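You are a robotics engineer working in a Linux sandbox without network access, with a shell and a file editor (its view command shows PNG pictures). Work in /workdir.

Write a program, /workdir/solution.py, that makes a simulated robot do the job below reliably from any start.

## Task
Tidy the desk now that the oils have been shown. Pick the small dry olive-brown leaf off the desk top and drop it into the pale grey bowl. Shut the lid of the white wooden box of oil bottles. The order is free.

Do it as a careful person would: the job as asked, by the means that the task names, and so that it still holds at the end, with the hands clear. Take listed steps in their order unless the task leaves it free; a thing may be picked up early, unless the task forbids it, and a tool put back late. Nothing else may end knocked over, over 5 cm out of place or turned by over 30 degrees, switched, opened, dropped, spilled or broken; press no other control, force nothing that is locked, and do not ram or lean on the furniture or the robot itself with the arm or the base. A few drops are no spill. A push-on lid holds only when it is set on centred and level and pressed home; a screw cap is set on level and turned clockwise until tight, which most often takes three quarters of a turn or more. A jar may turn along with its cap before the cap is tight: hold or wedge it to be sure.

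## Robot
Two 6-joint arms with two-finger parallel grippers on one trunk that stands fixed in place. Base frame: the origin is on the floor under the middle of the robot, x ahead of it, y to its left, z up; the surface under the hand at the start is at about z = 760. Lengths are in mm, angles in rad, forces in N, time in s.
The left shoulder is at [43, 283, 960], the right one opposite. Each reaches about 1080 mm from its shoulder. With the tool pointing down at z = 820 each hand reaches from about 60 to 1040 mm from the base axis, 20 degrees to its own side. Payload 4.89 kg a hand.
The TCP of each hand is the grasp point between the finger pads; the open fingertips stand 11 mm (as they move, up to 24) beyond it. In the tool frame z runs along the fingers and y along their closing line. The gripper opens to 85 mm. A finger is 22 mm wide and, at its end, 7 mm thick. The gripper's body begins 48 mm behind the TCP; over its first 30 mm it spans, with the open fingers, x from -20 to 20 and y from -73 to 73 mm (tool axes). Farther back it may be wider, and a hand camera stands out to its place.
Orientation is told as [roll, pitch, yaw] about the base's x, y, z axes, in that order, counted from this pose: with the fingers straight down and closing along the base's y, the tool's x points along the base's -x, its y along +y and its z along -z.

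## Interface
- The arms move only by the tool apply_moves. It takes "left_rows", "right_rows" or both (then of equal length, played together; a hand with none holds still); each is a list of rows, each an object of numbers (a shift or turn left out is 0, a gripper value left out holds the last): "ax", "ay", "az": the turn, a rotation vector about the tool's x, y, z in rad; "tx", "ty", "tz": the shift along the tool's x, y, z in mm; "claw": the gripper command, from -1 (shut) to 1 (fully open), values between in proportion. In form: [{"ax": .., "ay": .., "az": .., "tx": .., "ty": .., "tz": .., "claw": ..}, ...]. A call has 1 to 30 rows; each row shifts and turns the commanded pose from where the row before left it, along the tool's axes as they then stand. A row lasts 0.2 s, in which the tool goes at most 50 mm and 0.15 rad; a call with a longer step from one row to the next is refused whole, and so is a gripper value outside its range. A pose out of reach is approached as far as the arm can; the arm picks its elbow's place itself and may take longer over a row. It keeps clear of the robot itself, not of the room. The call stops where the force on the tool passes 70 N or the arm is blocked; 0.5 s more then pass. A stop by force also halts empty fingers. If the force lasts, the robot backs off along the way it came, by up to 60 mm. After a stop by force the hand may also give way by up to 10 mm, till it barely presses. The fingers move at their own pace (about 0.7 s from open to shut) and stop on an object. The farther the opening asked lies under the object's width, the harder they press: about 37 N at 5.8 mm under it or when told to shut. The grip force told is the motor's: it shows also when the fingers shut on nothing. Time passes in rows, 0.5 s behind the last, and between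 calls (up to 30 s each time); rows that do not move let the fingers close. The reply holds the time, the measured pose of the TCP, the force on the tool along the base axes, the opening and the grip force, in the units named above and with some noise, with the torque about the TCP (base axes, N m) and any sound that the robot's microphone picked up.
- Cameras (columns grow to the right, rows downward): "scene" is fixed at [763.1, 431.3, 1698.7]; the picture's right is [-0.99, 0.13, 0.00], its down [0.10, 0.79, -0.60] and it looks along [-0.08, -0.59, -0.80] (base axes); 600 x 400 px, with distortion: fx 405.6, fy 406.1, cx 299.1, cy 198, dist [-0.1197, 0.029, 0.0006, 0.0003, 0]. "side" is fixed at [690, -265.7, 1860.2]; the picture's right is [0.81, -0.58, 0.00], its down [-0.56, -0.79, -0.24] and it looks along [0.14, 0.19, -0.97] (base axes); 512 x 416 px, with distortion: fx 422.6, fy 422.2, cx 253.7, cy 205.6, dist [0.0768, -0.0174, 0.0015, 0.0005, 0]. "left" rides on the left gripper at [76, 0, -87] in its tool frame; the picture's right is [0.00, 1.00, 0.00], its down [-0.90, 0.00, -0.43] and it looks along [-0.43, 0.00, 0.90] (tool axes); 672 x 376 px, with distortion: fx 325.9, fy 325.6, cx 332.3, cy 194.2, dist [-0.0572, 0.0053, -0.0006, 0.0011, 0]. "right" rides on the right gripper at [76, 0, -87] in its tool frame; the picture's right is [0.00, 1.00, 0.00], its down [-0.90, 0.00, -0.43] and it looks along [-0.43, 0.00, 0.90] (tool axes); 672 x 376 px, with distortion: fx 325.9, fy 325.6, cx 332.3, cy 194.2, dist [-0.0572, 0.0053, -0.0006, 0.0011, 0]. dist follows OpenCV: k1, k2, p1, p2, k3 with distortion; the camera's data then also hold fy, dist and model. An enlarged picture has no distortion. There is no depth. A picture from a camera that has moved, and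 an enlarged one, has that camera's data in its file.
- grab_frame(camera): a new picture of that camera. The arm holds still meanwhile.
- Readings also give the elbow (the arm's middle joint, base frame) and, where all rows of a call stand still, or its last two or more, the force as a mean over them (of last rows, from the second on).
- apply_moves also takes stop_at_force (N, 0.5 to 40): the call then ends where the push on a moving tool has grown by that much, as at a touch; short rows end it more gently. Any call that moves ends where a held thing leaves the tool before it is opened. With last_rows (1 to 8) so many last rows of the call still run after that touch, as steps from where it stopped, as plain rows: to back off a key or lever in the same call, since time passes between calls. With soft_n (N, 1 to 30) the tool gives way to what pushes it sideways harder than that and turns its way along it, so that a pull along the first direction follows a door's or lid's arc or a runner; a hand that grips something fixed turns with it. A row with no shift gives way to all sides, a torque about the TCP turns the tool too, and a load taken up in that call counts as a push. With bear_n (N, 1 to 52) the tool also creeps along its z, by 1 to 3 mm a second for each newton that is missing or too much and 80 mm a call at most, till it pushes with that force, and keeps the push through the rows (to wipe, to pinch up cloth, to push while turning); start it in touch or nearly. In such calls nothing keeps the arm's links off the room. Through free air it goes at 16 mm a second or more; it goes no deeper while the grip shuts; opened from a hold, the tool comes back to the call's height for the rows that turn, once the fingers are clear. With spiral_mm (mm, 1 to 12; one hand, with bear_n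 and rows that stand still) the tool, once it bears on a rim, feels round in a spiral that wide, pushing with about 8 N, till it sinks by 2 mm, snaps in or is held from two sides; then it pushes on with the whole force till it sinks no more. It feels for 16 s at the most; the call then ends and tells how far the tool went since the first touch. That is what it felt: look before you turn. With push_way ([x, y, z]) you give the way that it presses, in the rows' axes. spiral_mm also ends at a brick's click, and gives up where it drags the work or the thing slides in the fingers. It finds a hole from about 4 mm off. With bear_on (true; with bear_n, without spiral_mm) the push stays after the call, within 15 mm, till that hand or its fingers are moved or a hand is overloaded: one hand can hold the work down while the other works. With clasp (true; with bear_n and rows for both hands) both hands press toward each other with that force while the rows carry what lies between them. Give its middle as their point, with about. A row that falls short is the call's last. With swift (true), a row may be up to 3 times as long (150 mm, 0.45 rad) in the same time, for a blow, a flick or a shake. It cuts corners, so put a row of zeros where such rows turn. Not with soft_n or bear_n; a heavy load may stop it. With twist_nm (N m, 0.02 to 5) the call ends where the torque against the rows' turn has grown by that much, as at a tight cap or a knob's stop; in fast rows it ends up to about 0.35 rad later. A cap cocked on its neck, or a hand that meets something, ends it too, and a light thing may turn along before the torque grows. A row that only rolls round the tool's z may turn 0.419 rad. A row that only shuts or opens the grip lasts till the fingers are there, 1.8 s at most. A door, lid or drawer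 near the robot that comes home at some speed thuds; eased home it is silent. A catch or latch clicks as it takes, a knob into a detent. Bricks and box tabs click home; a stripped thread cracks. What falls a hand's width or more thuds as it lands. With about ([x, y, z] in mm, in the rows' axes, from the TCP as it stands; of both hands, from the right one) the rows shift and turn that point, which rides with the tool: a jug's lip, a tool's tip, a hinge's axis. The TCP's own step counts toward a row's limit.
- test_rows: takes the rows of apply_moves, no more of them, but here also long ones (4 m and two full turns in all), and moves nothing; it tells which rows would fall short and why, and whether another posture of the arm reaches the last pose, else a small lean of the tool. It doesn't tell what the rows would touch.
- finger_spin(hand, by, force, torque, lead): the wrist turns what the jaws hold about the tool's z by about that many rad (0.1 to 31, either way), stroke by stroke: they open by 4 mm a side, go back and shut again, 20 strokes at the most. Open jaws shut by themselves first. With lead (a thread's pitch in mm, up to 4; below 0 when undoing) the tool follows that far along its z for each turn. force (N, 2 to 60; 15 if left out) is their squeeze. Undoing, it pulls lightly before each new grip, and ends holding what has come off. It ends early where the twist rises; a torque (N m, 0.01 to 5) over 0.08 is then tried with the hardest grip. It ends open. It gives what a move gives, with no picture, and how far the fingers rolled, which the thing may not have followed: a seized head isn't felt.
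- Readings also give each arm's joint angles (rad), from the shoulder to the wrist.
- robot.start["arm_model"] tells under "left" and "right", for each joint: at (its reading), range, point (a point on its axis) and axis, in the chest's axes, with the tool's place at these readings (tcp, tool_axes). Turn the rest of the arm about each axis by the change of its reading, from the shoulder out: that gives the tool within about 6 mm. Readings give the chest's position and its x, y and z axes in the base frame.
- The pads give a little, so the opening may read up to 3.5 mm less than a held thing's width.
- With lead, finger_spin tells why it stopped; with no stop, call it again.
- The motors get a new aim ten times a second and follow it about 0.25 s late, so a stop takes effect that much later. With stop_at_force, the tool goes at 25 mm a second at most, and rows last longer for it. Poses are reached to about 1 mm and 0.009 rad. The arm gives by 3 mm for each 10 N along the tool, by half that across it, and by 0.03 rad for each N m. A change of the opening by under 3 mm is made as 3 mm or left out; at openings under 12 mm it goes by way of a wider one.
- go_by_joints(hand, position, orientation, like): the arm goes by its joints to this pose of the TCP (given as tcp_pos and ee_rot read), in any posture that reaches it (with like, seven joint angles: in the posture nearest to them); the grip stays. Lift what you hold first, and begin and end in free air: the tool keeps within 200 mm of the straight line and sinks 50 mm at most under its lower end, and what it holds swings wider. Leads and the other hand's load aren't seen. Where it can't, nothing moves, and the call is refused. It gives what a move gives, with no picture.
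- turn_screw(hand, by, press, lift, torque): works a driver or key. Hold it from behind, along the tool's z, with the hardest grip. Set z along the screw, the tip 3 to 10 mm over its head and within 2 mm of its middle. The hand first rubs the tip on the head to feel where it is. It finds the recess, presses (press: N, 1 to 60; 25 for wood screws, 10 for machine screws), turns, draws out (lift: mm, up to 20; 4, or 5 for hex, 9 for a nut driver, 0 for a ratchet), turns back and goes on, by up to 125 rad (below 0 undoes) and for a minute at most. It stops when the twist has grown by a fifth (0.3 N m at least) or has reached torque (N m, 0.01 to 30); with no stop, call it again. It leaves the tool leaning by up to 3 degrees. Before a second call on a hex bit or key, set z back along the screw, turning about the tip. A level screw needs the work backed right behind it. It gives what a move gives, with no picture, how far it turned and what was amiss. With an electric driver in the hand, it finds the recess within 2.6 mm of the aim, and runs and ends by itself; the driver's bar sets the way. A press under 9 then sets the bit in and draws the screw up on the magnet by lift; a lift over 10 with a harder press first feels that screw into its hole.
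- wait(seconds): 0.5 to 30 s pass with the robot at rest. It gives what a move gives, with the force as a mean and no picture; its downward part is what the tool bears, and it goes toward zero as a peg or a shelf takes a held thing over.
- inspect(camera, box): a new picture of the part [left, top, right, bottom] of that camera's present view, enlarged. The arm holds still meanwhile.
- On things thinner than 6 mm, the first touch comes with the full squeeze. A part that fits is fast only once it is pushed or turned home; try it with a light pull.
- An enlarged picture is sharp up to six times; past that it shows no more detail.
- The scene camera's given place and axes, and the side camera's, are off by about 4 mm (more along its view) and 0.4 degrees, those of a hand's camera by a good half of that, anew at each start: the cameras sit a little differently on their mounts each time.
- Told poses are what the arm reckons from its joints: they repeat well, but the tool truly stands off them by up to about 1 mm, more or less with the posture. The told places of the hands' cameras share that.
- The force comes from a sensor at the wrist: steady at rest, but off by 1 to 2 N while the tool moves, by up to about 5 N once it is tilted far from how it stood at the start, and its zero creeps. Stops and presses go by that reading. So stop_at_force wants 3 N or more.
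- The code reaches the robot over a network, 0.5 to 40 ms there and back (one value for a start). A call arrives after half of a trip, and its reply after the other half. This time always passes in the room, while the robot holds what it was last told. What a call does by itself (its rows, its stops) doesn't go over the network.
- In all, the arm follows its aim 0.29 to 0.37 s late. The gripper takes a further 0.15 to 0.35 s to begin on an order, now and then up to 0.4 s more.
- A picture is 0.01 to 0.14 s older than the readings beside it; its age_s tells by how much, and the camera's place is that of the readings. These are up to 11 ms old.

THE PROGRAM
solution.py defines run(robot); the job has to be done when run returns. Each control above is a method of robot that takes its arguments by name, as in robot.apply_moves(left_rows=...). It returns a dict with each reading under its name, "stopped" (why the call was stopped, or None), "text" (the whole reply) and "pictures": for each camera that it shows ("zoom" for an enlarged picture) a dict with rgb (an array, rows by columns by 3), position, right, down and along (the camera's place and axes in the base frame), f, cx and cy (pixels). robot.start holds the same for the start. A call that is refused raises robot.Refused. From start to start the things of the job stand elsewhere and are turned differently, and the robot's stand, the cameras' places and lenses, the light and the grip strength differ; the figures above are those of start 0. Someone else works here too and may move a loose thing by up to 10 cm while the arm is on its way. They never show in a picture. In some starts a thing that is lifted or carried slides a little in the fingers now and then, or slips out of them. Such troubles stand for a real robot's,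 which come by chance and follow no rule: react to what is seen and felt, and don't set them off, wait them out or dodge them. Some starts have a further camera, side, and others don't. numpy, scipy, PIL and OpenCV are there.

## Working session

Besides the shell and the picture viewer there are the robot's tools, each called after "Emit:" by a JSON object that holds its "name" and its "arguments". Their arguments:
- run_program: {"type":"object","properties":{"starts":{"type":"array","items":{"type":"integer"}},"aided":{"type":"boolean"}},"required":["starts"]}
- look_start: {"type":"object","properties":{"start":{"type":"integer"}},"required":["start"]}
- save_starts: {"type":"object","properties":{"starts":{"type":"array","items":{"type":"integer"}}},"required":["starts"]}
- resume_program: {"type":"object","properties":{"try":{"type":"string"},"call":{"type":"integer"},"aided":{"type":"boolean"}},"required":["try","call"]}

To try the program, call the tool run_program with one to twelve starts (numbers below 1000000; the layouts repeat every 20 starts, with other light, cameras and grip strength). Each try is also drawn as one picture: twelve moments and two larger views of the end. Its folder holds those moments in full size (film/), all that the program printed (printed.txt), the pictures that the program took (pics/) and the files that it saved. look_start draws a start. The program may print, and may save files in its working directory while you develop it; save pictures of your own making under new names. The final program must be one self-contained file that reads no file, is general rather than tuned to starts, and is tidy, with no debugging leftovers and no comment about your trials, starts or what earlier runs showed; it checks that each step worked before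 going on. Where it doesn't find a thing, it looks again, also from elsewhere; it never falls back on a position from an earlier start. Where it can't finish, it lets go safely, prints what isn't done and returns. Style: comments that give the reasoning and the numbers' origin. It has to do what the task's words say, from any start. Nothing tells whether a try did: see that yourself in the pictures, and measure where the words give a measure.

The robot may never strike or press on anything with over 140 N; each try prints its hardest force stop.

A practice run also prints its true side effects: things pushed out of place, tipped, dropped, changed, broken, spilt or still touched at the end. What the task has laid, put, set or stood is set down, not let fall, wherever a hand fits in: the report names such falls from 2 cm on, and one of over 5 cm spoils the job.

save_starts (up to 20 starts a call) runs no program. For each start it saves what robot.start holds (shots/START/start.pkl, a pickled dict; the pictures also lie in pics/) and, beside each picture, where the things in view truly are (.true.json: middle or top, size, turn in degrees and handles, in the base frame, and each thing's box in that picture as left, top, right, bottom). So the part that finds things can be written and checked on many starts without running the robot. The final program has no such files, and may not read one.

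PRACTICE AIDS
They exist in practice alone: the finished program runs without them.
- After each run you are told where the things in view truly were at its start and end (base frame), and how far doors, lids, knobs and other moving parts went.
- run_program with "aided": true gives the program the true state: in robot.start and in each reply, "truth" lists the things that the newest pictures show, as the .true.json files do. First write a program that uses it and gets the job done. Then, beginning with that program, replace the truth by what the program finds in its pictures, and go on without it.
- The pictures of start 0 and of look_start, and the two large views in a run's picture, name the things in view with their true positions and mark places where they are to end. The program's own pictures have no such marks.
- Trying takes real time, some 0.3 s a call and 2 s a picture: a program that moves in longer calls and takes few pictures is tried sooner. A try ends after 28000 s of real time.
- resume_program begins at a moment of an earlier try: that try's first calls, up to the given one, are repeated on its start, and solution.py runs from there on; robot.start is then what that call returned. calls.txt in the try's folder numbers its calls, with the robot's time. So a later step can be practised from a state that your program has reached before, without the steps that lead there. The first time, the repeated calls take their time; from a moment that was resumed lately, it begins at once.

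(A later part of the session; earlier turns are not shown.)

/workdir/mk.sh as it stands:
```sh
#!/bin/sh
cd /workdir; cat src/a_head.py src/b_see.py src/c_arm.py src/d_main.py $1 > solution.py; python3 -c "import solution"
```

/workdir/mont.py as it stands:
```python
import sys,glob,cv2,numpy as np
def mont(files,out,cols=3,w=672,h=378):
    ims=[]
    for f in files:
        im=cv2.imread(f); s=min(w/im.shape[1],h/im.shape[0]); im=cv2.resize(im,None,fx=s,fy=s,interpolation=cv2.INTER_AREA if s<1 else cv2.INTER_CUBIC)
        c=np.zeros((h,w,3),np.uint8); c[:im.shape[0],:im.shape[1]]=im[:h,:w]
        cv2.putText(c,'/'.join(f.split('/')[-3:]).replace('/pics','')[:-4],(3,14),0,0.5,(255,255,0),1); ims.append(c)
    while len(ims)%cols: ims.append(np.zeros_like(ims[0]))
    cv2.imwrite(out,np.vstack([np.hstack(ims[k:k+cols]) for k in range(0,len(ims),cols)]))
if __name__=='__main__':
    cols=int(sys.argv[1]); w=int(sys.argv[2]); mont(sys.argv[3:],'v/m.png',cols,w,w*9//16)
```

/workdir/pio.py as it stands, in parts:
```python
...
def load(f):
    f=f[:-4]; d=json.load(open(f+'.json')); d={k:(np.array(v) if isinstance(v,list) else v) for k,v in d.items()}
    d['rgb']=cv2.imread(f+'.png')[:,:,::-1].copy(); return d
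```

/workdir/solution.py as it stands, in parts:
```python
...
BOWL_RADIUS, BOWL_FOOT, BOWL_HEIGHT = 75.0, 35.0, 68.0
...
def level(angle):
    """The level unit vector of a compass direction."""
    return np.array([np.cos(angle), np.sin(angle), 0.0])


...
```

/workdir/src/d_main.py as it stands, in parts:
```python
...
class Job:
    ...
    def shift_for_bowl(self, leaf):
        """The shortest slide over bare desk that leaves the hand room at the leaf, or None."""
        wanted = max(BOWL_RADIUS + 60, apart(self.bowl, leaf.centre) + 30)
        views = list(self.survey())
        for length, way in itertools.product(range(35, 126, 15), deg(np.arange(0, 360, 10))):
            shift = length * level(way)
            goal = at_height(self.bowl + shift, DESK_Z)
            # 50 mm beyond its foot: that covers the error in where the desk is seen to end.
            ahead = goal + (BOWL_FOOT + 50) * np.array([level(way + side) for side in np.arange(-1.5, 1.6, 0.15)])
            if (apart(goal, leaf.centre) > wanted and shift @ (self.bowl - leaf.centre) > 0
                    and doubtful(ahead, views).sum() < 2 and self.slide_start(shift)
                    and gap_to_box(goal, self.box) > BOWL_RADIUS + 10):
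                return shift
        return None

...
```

```bash
cd /workdir && python3 - <<'EOF'
p='src/d_main.py'; s=open(p).read()
old='''            ahead = goal + (BOWL_FOOT + 50) * np.array([level(way + side) for side in np.arange(-1.5, 1.6, 0.15)])
'''
new='''            fan = np.array([level(way + side) for side in np.linspace(-1.5, 1.5, 21)])
            ahead = goal + (BOWL_FOOT + 50) * fan
'''
assert old in s; open(p,'w').write(s.replace(old,new))
EOF
./mk.sh && grep -n "truth\|open(\|pickle\|json" solution.py; python3 - <<'EOF'
import ast,re
s=open('/workdir/solution.py').read(); t=ast.parse(s)
names=[n.name for n in ast.walk(t) if isinstance(n,(ast.FunctionDef,ast.ClassDef))]+[x.id for n in t.body if isinstance(n,ast.Assign) for tg in n.targets for x in ast.walk(tg) if isinstance(x,ast.Name)]
print([n for n in names if len(re.findall(r'\b'+n+r'\b',s))<2])
EOF
md5sum solution.py; cp solution.py final_v1.py
```

```text
704:    def in_the_open(self, points, margin):
714:        return wrist is not None and self.in_the_open(wrist, 80)
856:        if bowl is None or not self.in_the_open(bowl, 0):     # the fish bowl is round and grey too
[]
2248d9e14cbabc77763f2df851d505c9  solution.py
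```

Emit:
{"name": "run_program", "arguments": {"starts": [300,301,302,303,304,305,306,307,308,309,310,311]}}

```text
start 300: the program ran to its end; ended at 77 s after 44 calls; force stops 0; side effects: none; picture: runs/027_start300/film.png
truly, at the start (base frame, mm): dry leaf middle [655.0, -12.0, 762.0], turned -26.0 degrees; slop bowl middle [978.0, -418.0, 794.0], turned 45.0 degrees; oil box lid middle [850.0, 140.0, 883.0], turned to 86.1 degrees (shut 0.0, open 108.0); taro plant middle [715.0, 272.0, 957.0], turned -45.0 degrees; shaker lid middle [610.0, 187.0, 830.0], turned -35.0 degrees; fish food shaker middle [610.0, 187.0, 797.0], turned -35.0 degrees; fish bowl middle [735.0, 267.0, 839.0], turned -45.0 degrees; bottle cap middle [809.0, 111.0, 816.0], turned 0.0 degrees; framed flower print middle [541.0, 677.0, 1097.0], turned -67.0 degrees; bottle cap middle [799.0, 79.0, 816.0], turned 3.0 degrees; bottle cap middle [788.0, 49.0, 816.0], turned 15.0 degrees; table easel middle [562.0, 686.0, 1065.0], turned -67.0 degrees
truly, at the end (base frame, mm): dry leaf middle [982.0, -419.0, 770.0], turned 2.0 degrees; slop bowl middle [978.0, -418.0, 794.0], turned 45.0 degrees; oil box lid middle [829.0, 71.0, 838.0], turned to -0.0 degrees (shut 0.0, open 108.0); menu key middle [1160.0, -269.0, 771.0], slid to -0.0 (shut 0.0, open 2.0); space key middle [1106.0, -213.0, 771.0], slid to -0.0 (shut 0.0, open 2.0); left key middle [1178.0, -288.0, 771.0], slid to -0.0 (shut 0.0, open 2.0); right key middle [1194.0, -304.0, 771.0], slid to -0.0 (shut 0.0, open 2.0); comma key middle [1154.0, -234.0, 771.0], slid to -0.0 (shut 0.0, open 2.0); letter m key middle [1141.0, -221.0, 771.0], slid to -0.0 (shut 0.0, open 2.0); dot key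 middle [1168.0, -248.0, 771.0], slid to -0.0 (shut 0.0, open 2.0); letter n key middle [1128.0, -207.0, 771.0], slid to -0.0 (shut 0.0, open 2.0); question key middle [1181.0, -262.0, 771.0], slid to -0.0 (shut 0.0, open 2.0); letter b key middle [1115.0, -193.0, 771.0], slid to -0.0 (shut 0.0, open 2.0); alt key middle [1053.0, -158.0, 771.0], slid to -0.0 (shut 0.0, open 2.0); home key middle [1202.0, -283.0, 771.0], slid to -0.0 (shut 0.0, open 2.0); letter v key middle [1102.0, -180.0, 771.0], slid to -0.0 (shut 0.0, open 2.0)
truly, parts that move: oil box lid turns from 0 (shut) to 108 (open) degrees: 86.1 at the start, -0 to 86.1 on the way, -0 at the end; left desk drawer slides from 0 (shut) to 330 (open) mm: 0 at the start, 0 to 0 on the way, 0 at the end; menu key slides from 0 (shut) to 2 (open) mm: -0 at the start, -0 to -0 on the way, -0 at the end; left key slides from 0 (shut) to 2 (open) mm: -0 at the start, -0 to -0 on the way, -0 at the end; space key slides from 0 (shut) to 2 (open) mm: -0 at the start, -0 to -0 on the way, -0 at the end; right key slides from 0 (shut) to 2 (open) mm: -0 at the start, -0 to -0 on the way, -0 at the end; comma key slides from 0 (shut) to 2 (open) mm: -0 at the start, -0 to -0 on the way, -0 at the end; dot key slides from 0 (shut) to 2 (open) mm: -0 at the start, -0 to -0 on the way, -0 at the end
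The lid is shut.
The leaf lies in the bowl.

start 301: the program ran to its end; ended at 62 s after 34 calls; force stops 0; side effects: none; picture: runs/027_start301/film.png
truly, at the start (base frame, mm): dry leaf middle [982.0, -185.0, 762.0], turned 10.0 degrees; slop bowl middle [803.0, -208.0, 794.0], turned 107.0 degrees; oil box lid middle [921.0, 140.0, 883.0], turned to 86.1 degrees (shut 0.0, open 108.0); taro plant middle [786.0, 272.0, 957.0], turned -45.0 degrees; shaker lid middle [680.0, 188.0, 830.0], turned -35.0 degrees; fish food shaker middle [680.0, 188.0, 797.0], turned -35.0 degrees; fish bowl middle [806.0, 268.0, 839.0], turned -45.0 degrees; table easel middle [633.0, 686.0, 1065.0], turned -67.0 degrees; bottle cap middle [880.0, 111.0, 816.0], turned 0.0 degrees; bottle cap middle [869.0, 80.0, 816.0], turned 3.0 degrees; bottle cap middle [859.0, 49.0, 816.0], turned 15.0 degrees
truly, at the end (base frame, mm): dry leaf middle [789.0, -215.0, 770.0], turned -78.0 degrees; slop bowl middle [803.0, -208.0, 794.0], turned 107.0 degrees; oil box lid middle [900.0, 71.0, 838.0], turned to -0.0 degrees (shut 0.0, open 108.0); bottle cap middle [891.0, 35.0, 816.0], turned 10.0 degrees; bottle cap middle [922.0, 24.0, 816.0], turned -17.0 degrees; bottle cap middle [859.0, 49.0, 816.0], turned 15.0 degrees; oil bottle middle [891.0, 35.0, 793.0], turned 10.0 degrees; oil bottle middle [859.0, 49.0, 793.0], turned 15.0 degrees; bottle cap middle [899.0, 71.0, 816.0], turned -39.0 degrees; bottle cap middle [869.0, 80.0, 816.0], turned 3.0 degrees; bottle cap middle [932.0, 61.0, 816.0], turned -4.0 degrees; left desk drawer middle [722.0, -67.0, 666.0], slid to 0.0 (shut 0.0, open 330.0); oil bottle middle [899.0, 71.0, 793.0], turned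 -39.0 degrees; oil bottle middle [869.0, 80.0, 793.0], turned 3.0 degrees; oil box middle [900.0, 71.0, 791.0], turned -17.0 degrees; oil bottle middle [932.0, 61.0, 793.0], turned -4.0 degrees
truly, parts that move: oil box lid turns from 0 (shut) to 108 (open) degrees: 86.1 at the start, -0 to 86.1 on the way, -0 at the end; ctrl key slides from 0 (shut) to 2 (open) mm: -0 at the start, -0 to -0 on the way, -0 at the end; fn key slides from 0 (shut) to 2 (open) mm: -0 at the start, -0 to -0 on the way, -0 at the end; alt key slides from 0 (shut) to 2 (open) mm: -0 at the start, -0 to -0 on the way, -0 at the end; shift key slides from 0 (shut) to 2 (open) mm: -0 at the start, -0 to -0 on the way, -0 at the end; letter z key slides from 0 (shut) to 2 (open) mm: -0 at the start, -0 to -0 on the way, -0 at the end; caps key slides from 0 (shut) to 2 (open) mm: -0 at the start, -0 to -0 on the way, -0 at the end; letter x key slides from 0 (shut) to 2 (open) mm: -0 at the start, -0 to -0 on the way, -0 at the end
tidy_leaf, attempt 1: the hand was stopped: stopped in row 7 (right hand): the held thing left the tool; the commanded pose is now the measured one
The lid is shut.
The leaf lies in the bowl.

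start 302: the program ran to its end; ended at 68 s after 42 calls; force stops 0; side effects: none; picture: runs/027_start302/film.png
truly, at the start (base frame, mm): dry leaf middle [714.0, -177.0, 762.0], turned 75.0 degrees; slop bowl middle [857.0, -231.0, 794.0], turned -82.0 degrees; oil box lid middle [815.0, 175.0, 883.0], turned to 86.1 degrees (shut 0.0, open 108.0); taro plant middle [680.0, 307.0, 957.0], turned -45.0 degrees; shaker lid middle [574.0, 223.0, 830.0], turned -35.0 degrees; fish bowl middle [700.0, 303.0, 839.0], turned -45.0 degrees; fish food shaker middle [574.0, 223.0, 797.0], turned -35.0 degrees; bottle cap middle [774.0, 146.0, 816.0], turned 0.0 degrees; bottle cap middle [763.0, 115.0, 816.0], turned 3.0 degrees; table lamp middle [887.0, 383.0, 1065.0], turned -45.0 degrees; bottle cap middle [753.0, 84.0, 816.0], turned 15.0 degrees; bottle cap middle [806.0, 141.0, 816.0], turned 19.0 degrees; oil bottle middle [774.0, 146.0, 793.0], turned 0.0 degrees; bottle cap middle [793.0, 106.0, 816.0], turned -39.0 degrees; oil bottle middle [763.0, 115.0, 793.0], turned 3.0 degrees; bottle cap middle [785.0, 70.0, 816.0], turned 10.0 degrees
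truly, at the end (base frame, mm): dry leaf middle [811.0, -175.0, 770.0], turned 101.0 degrees; slop bowl middle [814.0, -173.0, 794.0], turned -83.0 degrees; oil box lid middle [794.0, 106.0, 838.0], turned to -0.0 degrees (shut 0.0, open 108.0); ctrl key middle [982.0, -86.0, 771.0], slid to -0.0 (shut 0.0, open 2.0); fn key middle [1000.0, -105.0, 771.0], slid to -0.0 (shut 0.0, open 2.0); bottle cap middle [816.0, 59.0, 816.0], turned -17.0 degrees; alt key middle [1017.0, -123.0, 771.0], slid to -0.0 (shut 0.0, open 2.0); shift key middle [1003.0, -79.0, 771.0], slid to -0.0 (shut 0.0, open 2.0); bottle cap middle [785.0, 70.0, 816.0], turned 10.0 degrees; letter z key middle [1027.0, -103.0, 771.0], slid to -0.0 (shut 0.0, open 2.0); caps key middle [1014.0, -61.0, 771.0], slid to -0.0 (shut 0.0, open 2.0); letter x key middle [1040.0, -117.0, 771.0], slid to -0.0 (shut 0.0, open 2.0); bottle cap middle [753.0, 84.0, 816.0], turned 15.0 degrees; letter a key middle [1035.0, -82.0, 771.0], slid to -0.0 (shut 0.0, open 2.0); bottle cap middle [826.0, 96.0, 816.0], turned -4.0 degrees; letter c key middle [1053.0, -130.0, 771.0], slid to -0.0 (shut 0.0, open 2.0)
truly, parts that move: oil box lid turns from 0 (shut) to 108 (open) degrees: 86.1 at the start, -0 to 86.1 on the way, -0 at the end; left desk drawer slides from 0 (shut) to 330 (open) mm: 0 at the start, 0 to 0 on the way, 0 at the end; ctrl key slides from 0 (shut) to 2 (open) mm: -0 at the start, -0 to -0 on the way, -0 at the end; fn key slides from 0 (shut) to 2 (open) mm: -0 at the start, -0 to -0 on the way, -0 at the end; shift key slides from 0 (shut) to 2 (open) mm: -0 at the start, -0 to -0 on the way, -0 at the end; alt key slides from 0 (shut) to 2 (open) mm: -0 at the start, -0 to -0 on the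 way, -0 at the end; letter z key slides from 0 (shut) to 2 (open) mm: -0 at the start, -0 to -0 on the way, -0 at the end; letter x key slides from 0 (shut) to 2 (open) mm: -0 at the start, -0 to -0 on the way, -0 at the end
The lid is shut.
The leaf lies in the bowl.

start 303: the program ran to its end; ended at 73 s after 40 calls; force stops 0; side effects: none; picture: runs/027_start303/film.png
truly, at the start (base frame, mm): dry leaf middle [803.0, -83.0, 762.0], turned 119.0 degrees; slop bowl middle [706.0, -190.0, 794.0], turned 166.0 degrees; oil box lid middle [886.0, 175.0, 883.0], turned to 86.1 degrees (shut 0.0, open 108.0); taro plant middle [751.0, 307.0, 957.0], turned -45.0 degrees; shaker lid middle [645.0, 223.0, 830.0], turned -35.0 degrees; lamp button middle [942.0, 366.0, 1180.0], slid to -0.0 (shut 0.0, open 3.0); fish bowl middle [771.0, 303.0, 839.0], turned -45.0 degrees; fish food shaker middle [645.0, 223.0, 797.0], turned -35.0 degrees; table lamp middle [958.0, 383.0, 1065.0], turned -45.0 degrees; framed flower print middle [576.0, 712.0, 1097.0], turned -67.0 degrees; bottle cap middle [845.0, 146.0, 816.0], turned 0.0 degrees; table easel middle [598.0, 721.0, 1065.0], turned -67.0 degrees; bottle cap middle [834.0, 115.0, 816.0], turned 3.0 degrees; bottle cap middle [877.0, 141.0, 816.0], turned 19.0 degrees; bottle cap middle [824.0, 84.0, 816.0], turned 15.0 degrees; oil bottle middle [845.0, 146.0, 793.0], turned 0.0 degrees
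truly, at the end (base frame, mm): dry leaf middle [707.0, -192.0, 770.0], turned 109.0 degrees; slop bowl middle [706.0, -190.0, 794.0], turned 166.0 degrees; oil box lid middle [865.0, 106.0, 838.0], turned to -0.0 degrees (shut 0.0, open 108.0); bottle cap middle [824.0, 84.0, 816.0], turned 15.0 degrees; bottle cap middle [855.0, 70.0, 816.0], turned 10.0 degrees; left desk drawer middle [687.0, -32.0, 666.0], slid to 0.0 (shut 0.0, open 330.0); bottle cap middle [887.0, 59.0, 816.0], turned -17.0 degrees; oil bottle middle [855.0, 70.0, 793.0], turned 10.0 degrees; oil bottle middle [887.0, 59.0, 793.0], turned -17.0 degrees; bottle cap middle [834.0, 115.0, 816.0], turned 3.0 degrees; bottle cap middle [863.0, 106.0, 816.0], turned -39.0 degrees; bottle cap middle [897.0, 96.0, 816.0], turned -4.0 degrees; oil box middle [865.0, 106.0, 791.0], turned -17.0 degrees; taro plant middle [751.0, 307.0, 957.0], turned -45.0 degrees; ctrl key middle [1052.0, -86.0, 771.0], slid to -0.0 (shut 0.0, open 2.0); fn key middle [1071.0, -105.0, 771.0], slid to -0.0 (shut 0.0, open 2.0)
truly, parts that move: oil box lid turns from 0 (shut) to 108 (open) degrees: 86.1 at the start, -0 to 86.1 on the way, -0 at the end; lamp button slides from 0 (shut) to 3 (open) mm: -0 at the start, -0 to -0 on the way, -0 at the end; left desk drawer slides from 0 (shut) to 330 (open) mm: 0 at the start, 0 to 0 on the way, 0 at the end; ctrl key slides from 0 (shut) to 2 (open) mm: -0 at the start, -0 to -0 on the way, -0 at the end; fn key slides from 0 (shut) to 2 (open) mm: -0 at the start, -0 to -0 on the way, -0 at the end
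The lid is shut.
The leaf lies in the bowl.

start 304: the program ran to its end; ended at 66 s after 40 calls; force stops 0; side effects: none; picture: runs/027_start304/film.png
truly, at the start (base frame, mm): dry leaf middle [762.0, -273.0, 762.0], turned 42.0 degrees; slop bowl middle [870.0, -165.0, 794.0], turned -139.0 degrees; oil box lid middle [850.0, 210.0, 883.0], turned to 86.1 degrees (shut 0.0, open 108.0); taro plant middle [715.0, 342.0, 957.0], turned -45.0 degrees; shaker lid middle [610.0, 258.0, 830.0], turned -35.0 degrees; fish food shaker middle [610.0, 258.0, 797.0], turned -35.0 degrees; fish bowl middle [735.0, 338.0, 839.0], turned -45.0 degrees; bottle cap middle [809.0, 181.0, 816.0], turned 0.0 degrees; bottle cap middle [799.0, 150.0, 816.0], turned 3.0 degrees; bottle cap middle [788.0, 119.0, 816.0], turned 15.0 degrees; oil bottle middle [799.0, 150.0, 793.0], turned 3.0 degrees; bottle cap middle [841.0, 176.0, 816.0], turned 19.0 degrees; bottle cap middle [828.0, 141.0, 816.0], turned -39.0 degrees; table lamp middle [923.0, 418.0, 1065.0], turned -45.0 degrees; bottle cap middle [820.0, 105.0, 816.0], turned 10.0 degrees; oil bottle middle [841.0, 176.0, 793.0], turned 19.0 degrees
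truly, at the end (base frame, mm): dry leaf middle [871.0, -169.0, 770.0], turned 17.0 degrees; slop bowl middle [870.0, -165.0, 794.0], turned -139.0 degrees; oil box lid middle [829.0, 142.0, 838.0], turned to -0.0 degrees (shut 0.0, open 108.0); ctrl key middle [1017.0, -50.0, 771.0], slid to -0.0 (shut 0.0, open 2.0); fn key middle [1036.0, -70.0, 771.0], slid to -0.0 (shut 0.0, open 2.0); alt key middle [1053.0, -87.0, 771.0], slid to -0.0 (shut 0.0, open 2.0); shift key middle [1038.0, -43.0, 771.0], slid to -0.0 (shut 0.0, open 2.0); letter z key middle [1062.0, -68.0, 771.0], slid to -0.0 (shut 0.0, open 2.0); letter x key middle [1075.0, -81.0, 771.0], slid to -0.0 (shut 0.0, open 2.0); caps key middle [1049.0, -26.0, 771.0], slid to -0.0 (shut 0.0, open 2.0); letter c key middle [1088.0, -95.0, 771.0], slid to -0.0 (shut 0.0, open 2.0); letter a key middle [1070.0, -47.0, 771.0], slid to -0.0 (shut 0.0, open 2.0); space key middle [1106.0, -142.0, 771.0], slid to -0.0 (shut 0.0, open 2.0); bottle cap middle [851.0, 94.0, 816.0], turned -17.0 degrees; letter s key middle [1083.0, -61.0, 771.0], slid to -0.0 (shut 0.0, open 2.0); letter v key middle [1102.0, -109.0, 771.0], slid to -0.0 (shut 0.0, open 2.0)
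truly, parts that move: oil box lid turns from 0 (shut) to 108 (open) degrees: 86.1 at the start, -0 to 86.1 on the way, -0 at the end; middle desk drawer slides from 0 (shut) to 330 (open) mm: 0 at the start, 0 to 0 on the way, 0 at the end; ctrl key slides from 0 (shut) to 2 (open) mm: -0 at the start, -0 to -0 on the way, -0 at the end; fn key slides from 0 (shut) to 2 (open) mm: -0 at the start, -0 to -0 on the way, -0 at the end; alt key slides from 0 (shut) to 2 (open) mm: -0 at the start, -0 to -0 on the way, -0 at the end; left desk drawer slides from 0 (shut) to 330 (open) mm: 0 at the start, 0 to 0 on the way, 0 at the end; shift key slides from 0 (shut) to 2 (open) mm: -0 at the start, -0 to -0 on the way, -0 at the end; letter z key slides from 0 (shut) to 2 (open) mm: -0 at the start, -0 to -0 on the way, -0 at the end
The lid is shut.
The leaf lies in the bowl.

start 305: the program ran to its end; ended at 94 s after 55 calls; force stops 0; side effects: none; picture: runs/027_start305/film.png
truly, at the start (base frame, mm): dry leaf middle [835.0, -176.0, 762.0], turned 55.0 degrees; slop bowl middle [875.0, -387.0, 794.0], turned -71.0 degrees; oil box lid middle [921.0, 140.0, 883.0], turned to 86.1 degrees (shut 0.0, open 108.0); taro plant middle [786.0, 272.0, 957.0], turned -45.0 degrees; shaker lid middle [680.0, 187.0, 830.0], turned -35.0 degrees; fish food shaker middle [680.0, 187.0, 797.0], turned -35.0 degrees; fish bowl middle [806.0, 267.0, 839.0], turned -45.0 degrees
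truly, at the end (base frame, mm): dry leaf middle [867.0, -390.0, 770.0], turned 84.0 degrees; slop bowl middle [875.0, -387.0, 794.0], turned -71.0 degrees; oil box lid middle [900.0, 71.0, 838.0], turned to -0.0 degrees (shut 0.0, open 108.0); middle desk drawer middle [1065.0, -410.0, 666.0], slid to 0.0 (shut 0.0, open 330.0); alt key middle [1123.0, -158.0, 771.0], slid to -0.0 (shut 0.0, open 2.0); fn key middle [1106.0, -140.0, 771.0], slid to -0.0 (shut 0.0, open 2.0); ctrl key middle [1088.0, -121.0, 771.0], slid to -0.0 (shut 0.0, open 2.0); space key middle [1176.0, -213.0, 771.0], slid to -0.0 (shut 0.0, open 2.0); framed flower print middle [611.0, 677.0, 1097.0], turned -67.0 degrees; letter z key middle [1133.0, -139.0, 771.0], slid to -0.0 (shut 0.0, open 2.0); letter x key middle [1146.0, -152.0, 771.0], slid to -0.0 (shut 0.0, open 2.0); shift key middle [1109.0, -114.0, 771.0], slid to -0.0 (shut 0.0, open 2.0); letter c key middle [1159.0, -166.0, 771.0], slid to -0.0 (shut 0.0, open 2.0); letter v key middle [1172.0, -180.0, 771.0], slid to -0.0 (shut 0.0, open 2.0); letter b key middle [1185.0, -193.0, 771.0], slid to -0.0 (shut 0.0, open 2.0); letter n key middle [1199.0, -207.0, 771.0], slid to -0.0 (shut 0.0, open 2.0)
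truly, parts that move: oil box lid turns from 0 (shut) to 108 (open) degrees: 86.1 at the start, -0 to 86.1 on the way, -0 at the end; left desk drawer slides from 0 (shut) to 330 (open) mm: 0 at the start, 0 to 0 on the way, 0 at the end; ctrl key slides from 0 (shut) to 2 (open) mm: -0 at the start, -0 to -0 on the way, -0 at the end; fn key slides from 0 (shut) to 2 (open) mm: -0 at the start, -0 to -0 on the way, -0 at the end; shift key slides from 0 (shut) to 2 (open) mm: -0 at the start, -0 to -0 on the way, -0 at the end; middle desk drawer slides from 0 (shut) to 330 (open) mm: 0 at the start, 0 to 0 on the way, 0 at the end; alt key slides from 0 (shut) to 2 (open) mm: -0 at the start, -0 to -0 on the way, -0 at the end; space key slides from 0 (shut) to 2 (open) mm: -0 at the start, -0 to -0 on the way, -0 at the end
tidy_leaf, attempt 1: the hand was stopped: stopped in row 7 (right hand): the held thing left the tool; the commanded pose is now the measured one
tidy_leaf, attempt 2: the hand was stopped: stopped in row 12 (right hand): the held thing left the tool; the commanded pose is now the measured one
The lid is shut.
The leaf lies in the bowl.

start 306: the program ran to its end; ended at 233 s after 138 calls; force stops 0; side effects: none; picture: runs/027_start306/film.png
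truly, at the start (base frame, mm): dry leaf middle [621.0, -246.0, 762.0], turned -180.0 degrees; slop bowl middle [725.0, -163.0, 794.0], turned 157.0 degrees; oil box lid middle [850.0, 140.0, 883.0], turned to 86.1 degrees (shut 0.0, open 108.0); taro plant middle [715.0, 272.0, 957.0], turned -45.0 degrees; shaker lid middle [610.0, 187.0, 830.0], turned -35.0 degrees; fish bowl middle [735.0, 267.0, 839.0], turned -45.0 degrees; fish food shaker middle [610.0, 187.0, 797.0], turned -35.0 degrees; table lamp middle [923.0, 348.0, 1065.0], turned -45.0 degrees; table easel middle [562.0, 686.0, 1065.0], turned -67.0 degrees; bottle cap middle [809.0, 111.0, 816.0], turned 0.0 degrees; bottle cap middle [799.0, 79.0, 816.0], turned 3.0 degrees; bottle cap middle [788.0, 49.0, 816.0], turned 15.0 degrees; bottle cap middle [841.0, 106.0, 816.0], turned 19.0 degrees; oil bottle middle [809.0, 111.0, 793.0], turned 0.0 degrees; bottle cap middle [828.0, 71.0, 816.0], turned -39.0 degrees; oil bottle middle [799.0, 79.0, 793.0], turned 3.0 degrees
truly, at the end (base frame, mm): slop bowl middle [725.0, -163.0, 794.0], turned 157.0 degrees; oil box lid middle [829.0, 71.0, 838.0], turned to -0.0 degrees (shut 0.0, open 108.0); ctrl key middle [1017.0, -121.0, 771.0], slid to -0.0 (shut 0.0, open 2.0); bottle cap middle [820.0, 35.0, 816.0], turned 10.0 degrees; fn key middle [1036.0, -140.0, 771.0], slid to -0.0 (shut 0.0, open 2.0); bottle cap middle [788.0, 49.0, 816.0], turned 15.0 degrees; alt key middle [1053.0, -158.0, 771.0], slid to -0.0 (shut 0.0, open 2.0); shift key middle [1038.0, -114.0, 771.0], slid to -0.0 (shut 0.0, open 2.0); letter z key middle [1062.0, -139.0, 771.0], slid to -0.0 (shut 0.0, open 2.0); caps key middle [1049.0, -96.0, 771.0], slid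 to -0.0 (shut 0.0, open 2.0); letter x key middle [1075.0, -152.0, 771.0], slid to -0.0 (shut 0.0, open 2.0); letter a key middle [1070.0, -118.0, 771.0], slid to -0.0 (shut 0.0, open 2.0); letter c key middle [1088.0, -166.0, 771.0], slid to -0.0 (shut 0.0, open 2.0); letter s key middle [1083.0, -131.0, 771.0], slid to -0.0 (shut 0.0, open 2.0); tab key middle [1062.0, -80.0, 771.0], slid to -0.0 (shut 0.0, open 2.0); oil box middle [829.0, 71.0, 791.0], turned -17.0 degrees
truly, parts that move: oil box lid turns from 0 (shut) to 108 (open) degrees: 86.1 at the start, -0 to 86.1 on the way, -0 at the end; left desk drawer slides from 0 (shut) to 330 (open) mm: 0 at the start, 0 to 0 on the way, 0 at the end; ctrl key slides from 0 (shut) to 2 (open) mm: -0 at the start, -0 to -0 on the way, -0 at the end; fn key slides from 0 (shut) to 2 (open) mm: -0 at the start, -0 to -0 on the way, -0 at the end; middle desk drawer slides from 0 (shut) to 330 (open) mm: 0 at the start, 0 to 0 on the way, 0 at the end; shift key slides from 0 (shut) to 2 (open) mm: -0 at the start, -0 to -0 on the way, -0 at the end; alt key slides from 0 (shut) to 2 (open) mm: -0 at the start, -0 to -0 on the way, -0 at the end; letter z key slides from 0 (shut) to 2 (open) mm: -0 at the start, -0 to -0 on the way, -0 at the end
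tidy_leaf, attempt 1: the leaf has been moved
tidy_leaf, attempt 2: the hand was stopped: stopped in row 5 (right hand): the held thing left the tool; the commanded pose is now the measured one
tidy_leaf, attempt 3: the hand was stopped: stopped in row 5 (right hand): the held thing left the tool; the commanded pose is now the measured one
tidy_leaf, attempt 4: the leaf is nowhere to be seen
The lid is shut.
NOT DONE: the leaf isn't in the bowl.

start 307: the program ran to its end; ended at 90 s after 55 calls; force stops 0; side effects: none; picture: runs/027_start307/film.png
truly, at the start (base frame, mm): dry leaf middle [676.0, 70.0, 762.0], turned 47.0 degrees; slop bowl middle [669.0, -124.0, 794.0], turned 88.0 degrees; oil box lid middle [815.0, 175.0, 883.0], turned to 86.2 degrees (shut 0.0, open 108.0); taro plant middle [680.0, 307.0, 957.0], turned -45.0 degrees; shaker lid middle [574.0, 223.0, 830.0], turned -35.0 degrees; fish food shaker middle [574.0, 223.0, 797.0], turned -35.0 degrees; fish bowl middle [700.0, 303.0, 839.0], turned -45.0 degrees; bottle cap middle [753.0, 84.0, 816.0], turned 15.0 degrees; bottle cap middle [785.0, 70.0, 816.0], turned 10.0 degrees; bottle cap middle [763.0, 115.0, 816.0], turned 3.0 degrees; oil bottle middle [753.0, 84.0, 793.0], turned 15.0 degrees; bottle cap middle [816.0, 59.0, 816.0], turned -17.0 degrees; bottle cap middle [793.0, 106.0, 816.0], turned -39.0 degrees; bottle cap middle [774.0, 146.0, 816.0], turned 0.0 degrees
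truly, at the end (base frame, mm): dry leaf middle [668.0, -123.0, 770.0], turned -56.0 degrees; slop bowl middle [669.0, -124.0, 794.0], turned 88.0 degrees; oil box lid middle [794.0, 107.0, 838.0], turned to -0.0 degrees (shut 0.0, open 108.0); bottle cap middle [753.0, 84.0, 816.0], turned 15.0 degrees; bottle cap middle [785.0, 70.0, 816.0], turned 10.0 degrees; bottle cap middle [816.0, 59.0, 816.0], turned -17.0 degrees; bottle cap middle [763.0, 115.0, 816.0], turned 3.0 degrees; bottle cap middle [793.0, 106.0, 816.0], turned -39.0 degrees; bottle cap middle [826.0, 96.0, 816.0], turned -4.0 degrees; oil box middle [794.0, 107.0, 791.0], turned -17.0 degrees; left desk drawer middle [616.0, -32.0, 666.0], slid to 0.0 (shut 0.0, open 330.0); oil bottle middle [826.0, 96.0, 793.0], turned -4.0 degrees; bottle cap middle [774.0, 146.0, 816.0], turned 0.0 degrees; taro plant middle [680.0, 307.0, 957.0], turned -45.0 degrees; bottle cap middle [806.0, 141.0, 816.0], turned 19.0 degrees; bottle cap middle [839.0, 132.0, 816.0], turned 27.0 degrees
truly, parts that move: oil box lid turns from 0 (shut) to 108 (open) degrees: 86.2 at the start, -0 to 86.2 on the way, -0 at the end; left desk drawer slides from 0 (shut) to 330 (open) mm: 0 at the start, 0 to 0 on the way, 0 at the end
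tidy_leaf, attempt 1: the leaf has been moved
The lid is shut.
The leaf lies in the bowl.

start 308: the program ran to its end; ended at 97 s after 55 calls; force stops 0; side effects: none; picture: runs/027_start308/film.png
truly, at the start (base frame, mm): dry leaf middle [817.0, -78.0, 762.0], turned -89.0 degrees; slop bowl middle [680.0, -208.0, 794.0], turned 53.0 degrees; oil box lid middle [850.0, 140.0, 883.0], turned to 86.1 degrees (shut 0.0, open 108.0); taro plant middle [715.0, 272.0, 957.0], turned -45.0 degrees; shaker lid middle [610.0, 187.0, 830.0], turned -35.0 degrees; fish bowl middle [735.0, 267.0, 839.0], turned -45.0 degrees; fish food shaker middle [610.0, 187.0, 797.0], turned -35.0 degrees; bottle cap middle [809.0, 111.0, 816.0], turned 0.0 degrees; bottle cap middle [799.0, 79.0, 816.0], turned 3.0 degrees; bottle cap middle [788.0, 49.0, 816.0], turned 15.0 degrees; table lamp middle [923.0, 348.0, 1065.0], turned -45.0 degrees; bottle cap middle [841.0, 106.0, 816.0], turned 19.0 degrees; bottle cap middle [828.0, 71.0, 816.0], turned -39.0 degrees; oil bottle middle [809.0, 111.0, 793.0], turned 0.0 degrees; oil bottle middle [799.0, 79.0, 793.0], turned 3.0 degrees; bottle cap middle [820.0, 35.0, 816.0], turned 10.0 degrees
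truly, at the end (base frame, mm): dry leaf middle [682.0, -208.0, 770.0], turned -161.0 degrees; slop bowl middle [680.0, -208.0, 794.0], turned 53.0 degrees; oil box lid middle [829.0, 71.0, 838.0], turned to -0.0 degrees (shut 0.0, open 108.0); bottle cap middle [788.0, 49.0, 816.0], turned 15.0 degrees; bottle cap middle [820.0, 35.0, 816.0], turned 10.0 degrees; bottle cap middle [851.0, 24.0, 816.0], turned -17.0 degrees; oil bottle middle [788.0, 49.0, 793.0], turned 15.0 degrees; oil bottle middle [820.0, 35.0, 793.0], turned 10.0 degrees; left desk drawer middle [652.0, -67.0, 666.0], slid to 0.0 (shut 0.0, open 330.0); oil bottle middle [851.0, 24.0, 793.0], turned -17.0 degrees; bottle cap middle [799.0, 79.0, 816.0], turned 3.0 degrees; bottle cap middle [828.0, 71.0, 816.0], turned -39.0 degrees; bottle cap middle [862.0, 61.0, 816.0], turned -4.0 degrees; oil bottle middle [799.0, 79.0, 793.0], turned 3.0 degrees; oil bottle middle [828.0, 71.0, 793.0], turned -39.0 degrees; taro plant middle [715.0, 272.0, 957.0], turned -45.0 degrees
truly, parts that move: oil box lid turns from 0 (shut) to 108 (open) degrees: 86.1 at the start, -0 to 86.1 on the way, -0 at the end; left desk drawer slides from 0 (shut) to 330 (open) mm: 0 at the start, 0 to 0 on the way, 0 at the end
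tidy_leaf, attempt 1: the leaf has been moved
The lid is shut.
The leaf lies in the bowl.

start 309: the program ran to its end; ended at 61 s after 34 calls; force stops 0; side effects: none; picture: runs/027_start309/film.png
truly, at the start (base frame, mm): dry leaf middle [776.0, -197.0, 762.0], turned -173.0 degrees; slop bowl middle [913.0, -155.0, 794.0], turned 150.0 degrees; oil box lid middle [886.0, 175.0, 883.0], turned to 86.1 degrees (shut 0.0, open 108.0); taro plant middle [751.0, 307.0, 957.0], turned -45.0 degrees; shaker lid middle [645.0, 223.0, 830.0], turned -35.0 degrees; fish food shaker middle [645.0, 223.0, 797.0], turned -35.0 degrees; fish bowl middle [771.0, 303.0, 839.0], turned -45.0 degrees
truly, at the end (base frame, mm): dry leaf middle [915.0, -177.0, 770.0], turned -161.0 degrees; slop bowl middle [913.0, -155.0, 794.0], turned 150.0 degrees; oil box lid middle [865.0, 106.0, 838.0], turned to -0.0 degrees (shut 0.0, open 108.0); ctrl key middle [1052.0, -86.0, 771.0], slid to -0.0 (shut 0.0, open 2.0); bottle cap middle [887.0, 59.0, 816.0], turned -17.0 degrees; fn key middle [1071.0, -105.0, 771.0], slid to -0.0 (shut 0.0, open 2.0); shift key middle [1074.0, -79.0, 771.0], slid to -0.0 (shut 0.0, open 2.0); alt key middle [1088.0, -123.0, 771.0], slid to -0.0 (shut 0.0, open 2.0); bottle cap middle [855.0, 70.0, 816.0], turned 10.0 degrees; letter z key middle [1097.0, -103.0, 771.0], slid to -0.0 (shut 0.0, open 2.0); caps key middle [1085.0, -61.0, 771.0], slid to -0.0 (shut 0.0, open 2.0); letter x key middle [1111.0, -117.0, 771.0], slid to -0.0 (shut 0.0, open 2.0); oil bottle middle [855.0, 70.0, 793.0], turned 10.0 degrees; letter a key middle [1105.0, -82.0, 771.0], slid to -0.0 (shut 0.0, open 2.0); bottle cap middle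 [824.0, 84.0, 816.0], turned 15.0 degrees; bottle cap middle [897.0, 96.0, 816.0], turned -4.0 degrees
truly, parts that move: oil box lid turns from 0 (shut) to 108 (open) degrees: 86.1 at the start, -0 to 86.1 on the way, -0 at the end; left desk drawer slides from 0 (shut) to 330 (open) mm: 0 at the start, 0 to 0 on the way, 0 at the end; ctrl key slides from 0 (shut) to 2 (open) mm: -0 at the start, -0 to -0 on the way, -0 at the end; fn key slides from 0 (shut) to 2 (open) mm: -0 at the start, -0 to -0 on the way, -0 at the end; shift key slides from 0 (shut) to 2 (open) mm: -0 at the start, -0 to -0 on the way, -0 at the end; alt key slides from 0 (shut) to 2 (open) mm: -0 at the start, -0 to -0 on the way, -0 at the end; letter z key slides from 0 (shut) to 2 (open) mm: -0 at the start, -0 to -0 on the way, -0 at the end; caps key slides from 0 (shut) to 2 (open) mm: -0 at the start, -0 to -0 on the way, -0 at the end
tidy_leaf, attempt 1: the hand was stopped: stopped in row 6 (right hand): the held thing left the tool; the commanded pose is now the measured one
The lid is shut.
The leaf lies in the bowl.

start 310: the program ran to its end; ended at 106 s after 62 calls; force stops 0; side effects: none; picture: runs/027_start310/film.png
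truly, at the start (base frame, mm): dry leaf middle [675.0, -41.0, 762.0], turned 16.0 degrees; slop bowl middle [712.0, -180.0, 794.0], turned 32.0 degrees; oil box lid middle [886.0, 104.0, 883.0], turned to 86.1 degrees (shut 0.0, open 108.0); taro plant middle [751.0, 236.0, 957.0], turned -45.0 degrees; shaker lid middle [645.0, 152.0, 830.0], turned -35.0 degrees; fish food shaker middle [645.0, 152.0, 797.0], turned -35.0 degrees; fish bowl middle [771.0, 232.0, 839.0], turned -45.0 degrees; bottle cap middle [845.0, 75.0, 816.0], turned 0.0 degrees; bottle cap middle [834.0, 44.0, 816.0], turned 3.0 degrees; bottle cap middle [824.0, 13.0, 816.0], turned 15.0 degrees; table lamp middle [958.0, 312.0, 1065.0], turned -45.0 degrees; oil bottle middle [845.0, 75.0, 793.0], turned 0.0 degrees; bottle cap middle [877.0, 70.0, 816.0], turned 19.0 degrees; oil bottle middle [834.0, 44.0, 793.0], turned 3.0 degrees; bottle cap middle [863.0, 35.0, 816.0], turned -39.0 degrees; oil bottle middle [824.0, 13.0, 793.0], turned 15.0 degrees
truly, at the end (base frame, mm): dry leaf middle [713.0, -181.0, 770.0], turned -63.0 degrees; slop bowl middle [712.0, -180.0, 794.0], turned 32.0 degrees; oil box lid middle [865.0, 36.0, 838.0], turned to -0.0 degrees (shut 0.0, open 108.0); bottle cap middle [824.0, 13.0, 816.0], turned 15.0 degrees; bottle cap middle [855.0, -1.0, 816.0], turned 10.0 degrees; bottle cap middle [887.0, -12.0, 816.0], turned -17.0 degrees; bottle cap middle [834.0, 44.0, 816.0], turned 3.0 degrees; bottle cap middle [863.0, 35.0, 816.0], turned -39.0 degrees; oil bottle middle [834.0, 44.0, 793.0], turned 3.0 degrees; bottle cap middle [897.0, 25.0, 816.0], turned -4.0 degrees; oil bottle middle [863.0, 35.0, 793.0], turned -39.0 degrees; oil box middle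 [865.0, 36.0, 791.0], turned -17.0 degrees; bottle cap middle [845.0, 75.0, 816.0], turned 0.0 degrees; oil bottle middle [897.0, 25.0, 793.0], turned -4.0 degrees; bottle cap middle [877.0, 70.0, 816.0], turned 19.0 degrees; oil bottle middle [845.0, 75.0, 793.0], turned 0.0 degrees
truly, parts that move: oil box lid turns from 0 (shut) to 108 (open) degrees: 86.1 at the start, -0 to 86.1 on the way, -0 at the end
tidy_leaf, attempt 1: the hand was stopped: stopped in row 4 (right hand): the held thing left the tool; the commanded pose is now the measured one
The lid is shut.
The leaf lies in the bowl.

start 311: the program ran to its end; ended at 74 s after 40 calls; force stops 0; side effects: none; picture: runs/027_start311/film.png
truly, at the start (base frame, mm): dry leaf middle [759.0, -82.0, 762.0], turned 29.0 degrees; slop bowl middle [912.0, -180.0, 794.0], turned 91.0 degrees; oil box lid middle [886.0, 175.0, 883.0], turned to 86.1 degrees (shut 0.0, open 108.0); taro plant middle [751.0, 307.0, 957.0], turned -45.0 degrees; fish bowl middle [771.0, 303.0, 839.0], turned -45.0 degrees; shaker lid middle [645.0, 223.0, 830.0], turned -35.0 degrees; table lamp middle [958.0, 383.0, 1065.0], turned -45.0 degrees; fish food shaker middle [645.0, 223.0, 797.0], turned -35.0 degrees; bottle cap middle [845.0, 146.0, 816.0], turned 0.0 degrees; bottle cap middle [834.0, 115.0, 816.0], turned 3.0 degrees; bottle cap middle [877.0, 141.0, 816.0], turned 19.0 degrees; bottle cap middle [824.0, 84.0, 816.0], turned 15.0 degrees; bottle cap middle [863.0, 106.0, 816.0], turned -39.0 degrees; oil bottle middle [877.0, 141.0, 793.0], turned 19.0 degrees; bottle cap middle [909.0, 132.0, 816.0], turned 27.0 degrees; potted spikemoss middle [1047.0, 238.0, 932.0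], turned -45.0 degrees
truly, at the end (base frame, mm): dry leaf middle [913.0, -180.0, 770.0], turned 16.0 degrees; slop bowl middle [912.0, -180.0, 794.0], turned 91.0 degrees; oil box lid middle [865.0, 106.0, 838.0], turned to -0.0 degrees (shut 0.0, open 108.0); ctrl key middle [1052.0, -86.0, 771.0], slid to -0.0 (shut 0.0, open 2.0); fn key middle [1071.0, -105.0, 771.0], slid to -0.0 (shut 0.0, open 2.0); alt key middle [1088.0, -123.0, 771.0], slid to -0.0 (shut 0.0, open 2.0); shift key middle [1074.0, -79.0, 771.0], slid to -0.0 (shut 0.0, open 2.0); letter z key middle [1097.0, -103.0, 771.0], slid to -0.0 (shut 0.0, open 2.0); bottle cap middle [887.0, 59.0, 816.0], turned -17.0 degrees; letter x key middle [1111.0, -117.0, 771.0], slid to -0.0 (shut 0.0, open 2.0); caps key middle [1085.0, -61.0, 771.0], slid to -0.0 (shut 0.0, open 2.0); letter a key middle [1105.0, -82.0, 771.0], slid to -0.0 (shut 0.0, open 2.0); letter c key middle [1124.0, -130.0, 771.0], slid to -0.0 (shut 0.0, open 2.0); bottle cap middle [855.0, 70.0, 816.0], turned 10.0 degrees; letter s key middle [1118.0, -96.0, 771.0], slid to -0.0 (shut 0.0, open 2.0); oil bottle middle [887.0, 59.0, 793.0], turned -17.0 degrees
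truly, parts that move: oil box lid turns from 0 (shut) to 108 (open) degrees: 86.1 at the start, -0 to 86.1 on the way, -0 at the end; left desk drawer slides from 0 (shut) to 330 (open) mm: 0 at the start, 0 to 0 on the way, 0 at the end; ctrl key slides from 0 (shut) to 2 (open) mm: -0 at the start, -0 to -0 on the way, -0 at the end; fn key slides from 0 (shut) to 2 (open) mm: -0 at the start, -0 to -0 on the way, -0 at the end; alt key slides from 0 (shut) to 2 (open) mm: -0 at the start, -0 to -0 on the way, -0 at the end; shift key slides from 0 (shut) to 2 (open) mm: -0 at the start, -0 to -0 on the way, -0 at the end; letter z key slides from 0 (shut) to 2 (open) mm: -0 at the start, -0 to -0 on the way, -0 at the end; letter x key slides from 0 (shut) to 2 (open) mm: -0 at the start, -0 to -0 on the way, -0 at the end
The lid is shut.
The leaf lies in the bowl.
```

```bash
cd /workdir && cut -c1-150 runs/027_start306/calls.txt | sed -n '44,92p'; ls runs/027_start306/pics/*.png | xargs -n1 basename | tr '\n' ' '; ls runs/027_start306/film
```

```text
44 72.9 s apply_moves
45 75.0 s apply_moves
46 76.8 s apply_moves
47 77.6 s apply_moves
48 79.0 s apply_moves
49 79.0 s grab_frame
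50 81.0 s apply_moves
51 81.0 s grab_frame
52 84.2 s apply_moves
53 84.2 s grab_frame
54 86.2 s apply_moves
55 86.2 s grab_frame
56 88.1 s apply_moves
57 90.3 s apply_moves
58 90.3 s grab_frame
59 95.0 s apply_moves
60 95.0 s grab_frame
61 96.9 s apply_moves
62 99.0 s apply_moves
63 99.8 s apply_moves
64 104.7 s apply_moves
65 105.5 s apply_moves
66 106.5 s apply_moves
67 109.0 s apply_moves
68 110.6 s apply_moves
69 111.4 s apply_moves
70 112.6 s apply_moves
71 112.6 s grab_frame
72 114.6 s apply_moves
73 114.7 s grab_frame
74 117.9 s apply_moves
75 117.9 s grab_frame
76 119.9 s apply_moves
77 119.9 s grab_frame
78 122.2 s apply_moves
79 122.2 s grab_frame
80 125.8 s apply_moves
81 125.8 s grab_frame
82 128.5 s apply_moves
83 128.5 s grab_frame
84 131.2 s apply_moves
85 131.2 s grab_frame
86 133.6 s apply_moves
87 133.6 s grab_frame
88 137.0 s apply_moves
89 137.0 s grab_frame
90 140.4 s apply_moves
91 140.4 s grab_frame
92 141.1 s grab_frame
000_left.png 000_right.png 000_scene.png 000_side.png 003_scene.png 005_right.png 008_right.png 016_right.png 020_right.png 022_right.png 026_right.png 028_right.png 033_right.png 036_right.png 038_right.png 041_right.png 044_right.png 047_right.png 060_right.png 062_right.png 065_right.png 067_right.png 071_right.png 073_right.png 087_right.png 089_right.png 092_right.png 094_right.png 096_right.png 099_right.png 101_right.png 103_right.png 106_right.png 108_right.png 110_right.png 111_scene.png 112_side.png 114_right.png 116_right.png 119_right.png 121_right.png 124_right.png 127_right.png 131_right.png 133_right.png 135_right.png 138_right.png 140_right.png 142_right.png 143_scene.png 144_side.png 146_right.png 148_right.png 150_right.png 153_right.png 155_right.png 159_right.png 162_right.png 00_0s.png
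01_15s.png
02_31s.png
03_49s.png
04_70s.png
05_84s.png
06_105s.png
07_118s.png
08_141s.png
09_176s.png
10_195s.png
11_233s.png
```

View /workdir/runs/027_start306/film.png

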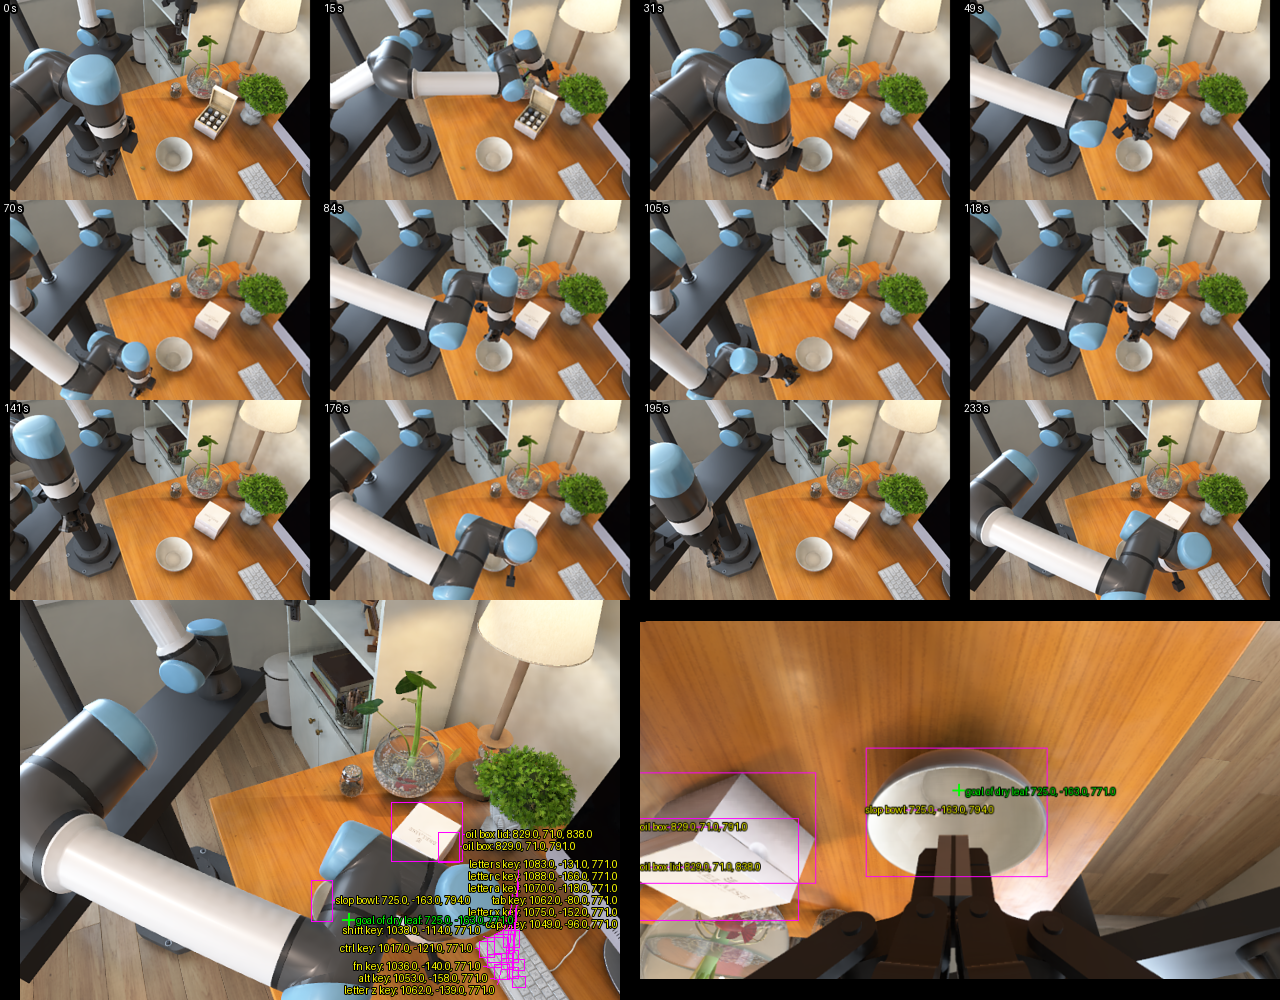

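```bash
cd /workdir && P=runs/027_start306/pics; python3 mont.py 3 448 $P/044_right.png $P/062_right.png $P/071_right.png $P/073_right.png $P/087_right.png $P/089_right.png $P/094_right.png $P/096_right.png $P/099_right.png; for n in 044 047 062 067 071 073 094; do python3 -c "
import json;d=json.load(open('$P/${n}_right.json'));print('$n',[round(x) for x in d['position']],[round(x,2) for x in d['along']])"; done; cat runs/027_start306/printed.txt | cut -c1-200
```

```text
044 [582, -315, 976] [0.43, -0.05, -0.9]
047 [582, -316, 895] [0.43, -0.04, -0.9]
062 [689, -223, 1046] [0.21, 0.38, -0.9]
067 [619, -254, 1007] [0.42, 0.13, -0.9]
071 [537, -371, 919] [0.65, 0.58, -0.49]
073 [578, -334, 838] [0.66, 0.57, -0.49]
094 [613, -235, 1007] [0.41, 0.14, -0.9]
tidy_leaf, attempt 1: the leaf has been moved
tidy_leaf, attempt 2: the hand was stopped: stopped in row 5 (right hand): the held thing left the tool; the commanded pose is now the measured one
tidy_leaf, attempt 3: the hand was stopped: stopped in row 5 (right hand): the held thing left the tool; the commanded pose is now the measured one
tidy_leaf, attempt 4: the leaf is nowhere to be seen
The lid is shut.
NOT DONE: the leaf isn't in the bowl.
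```

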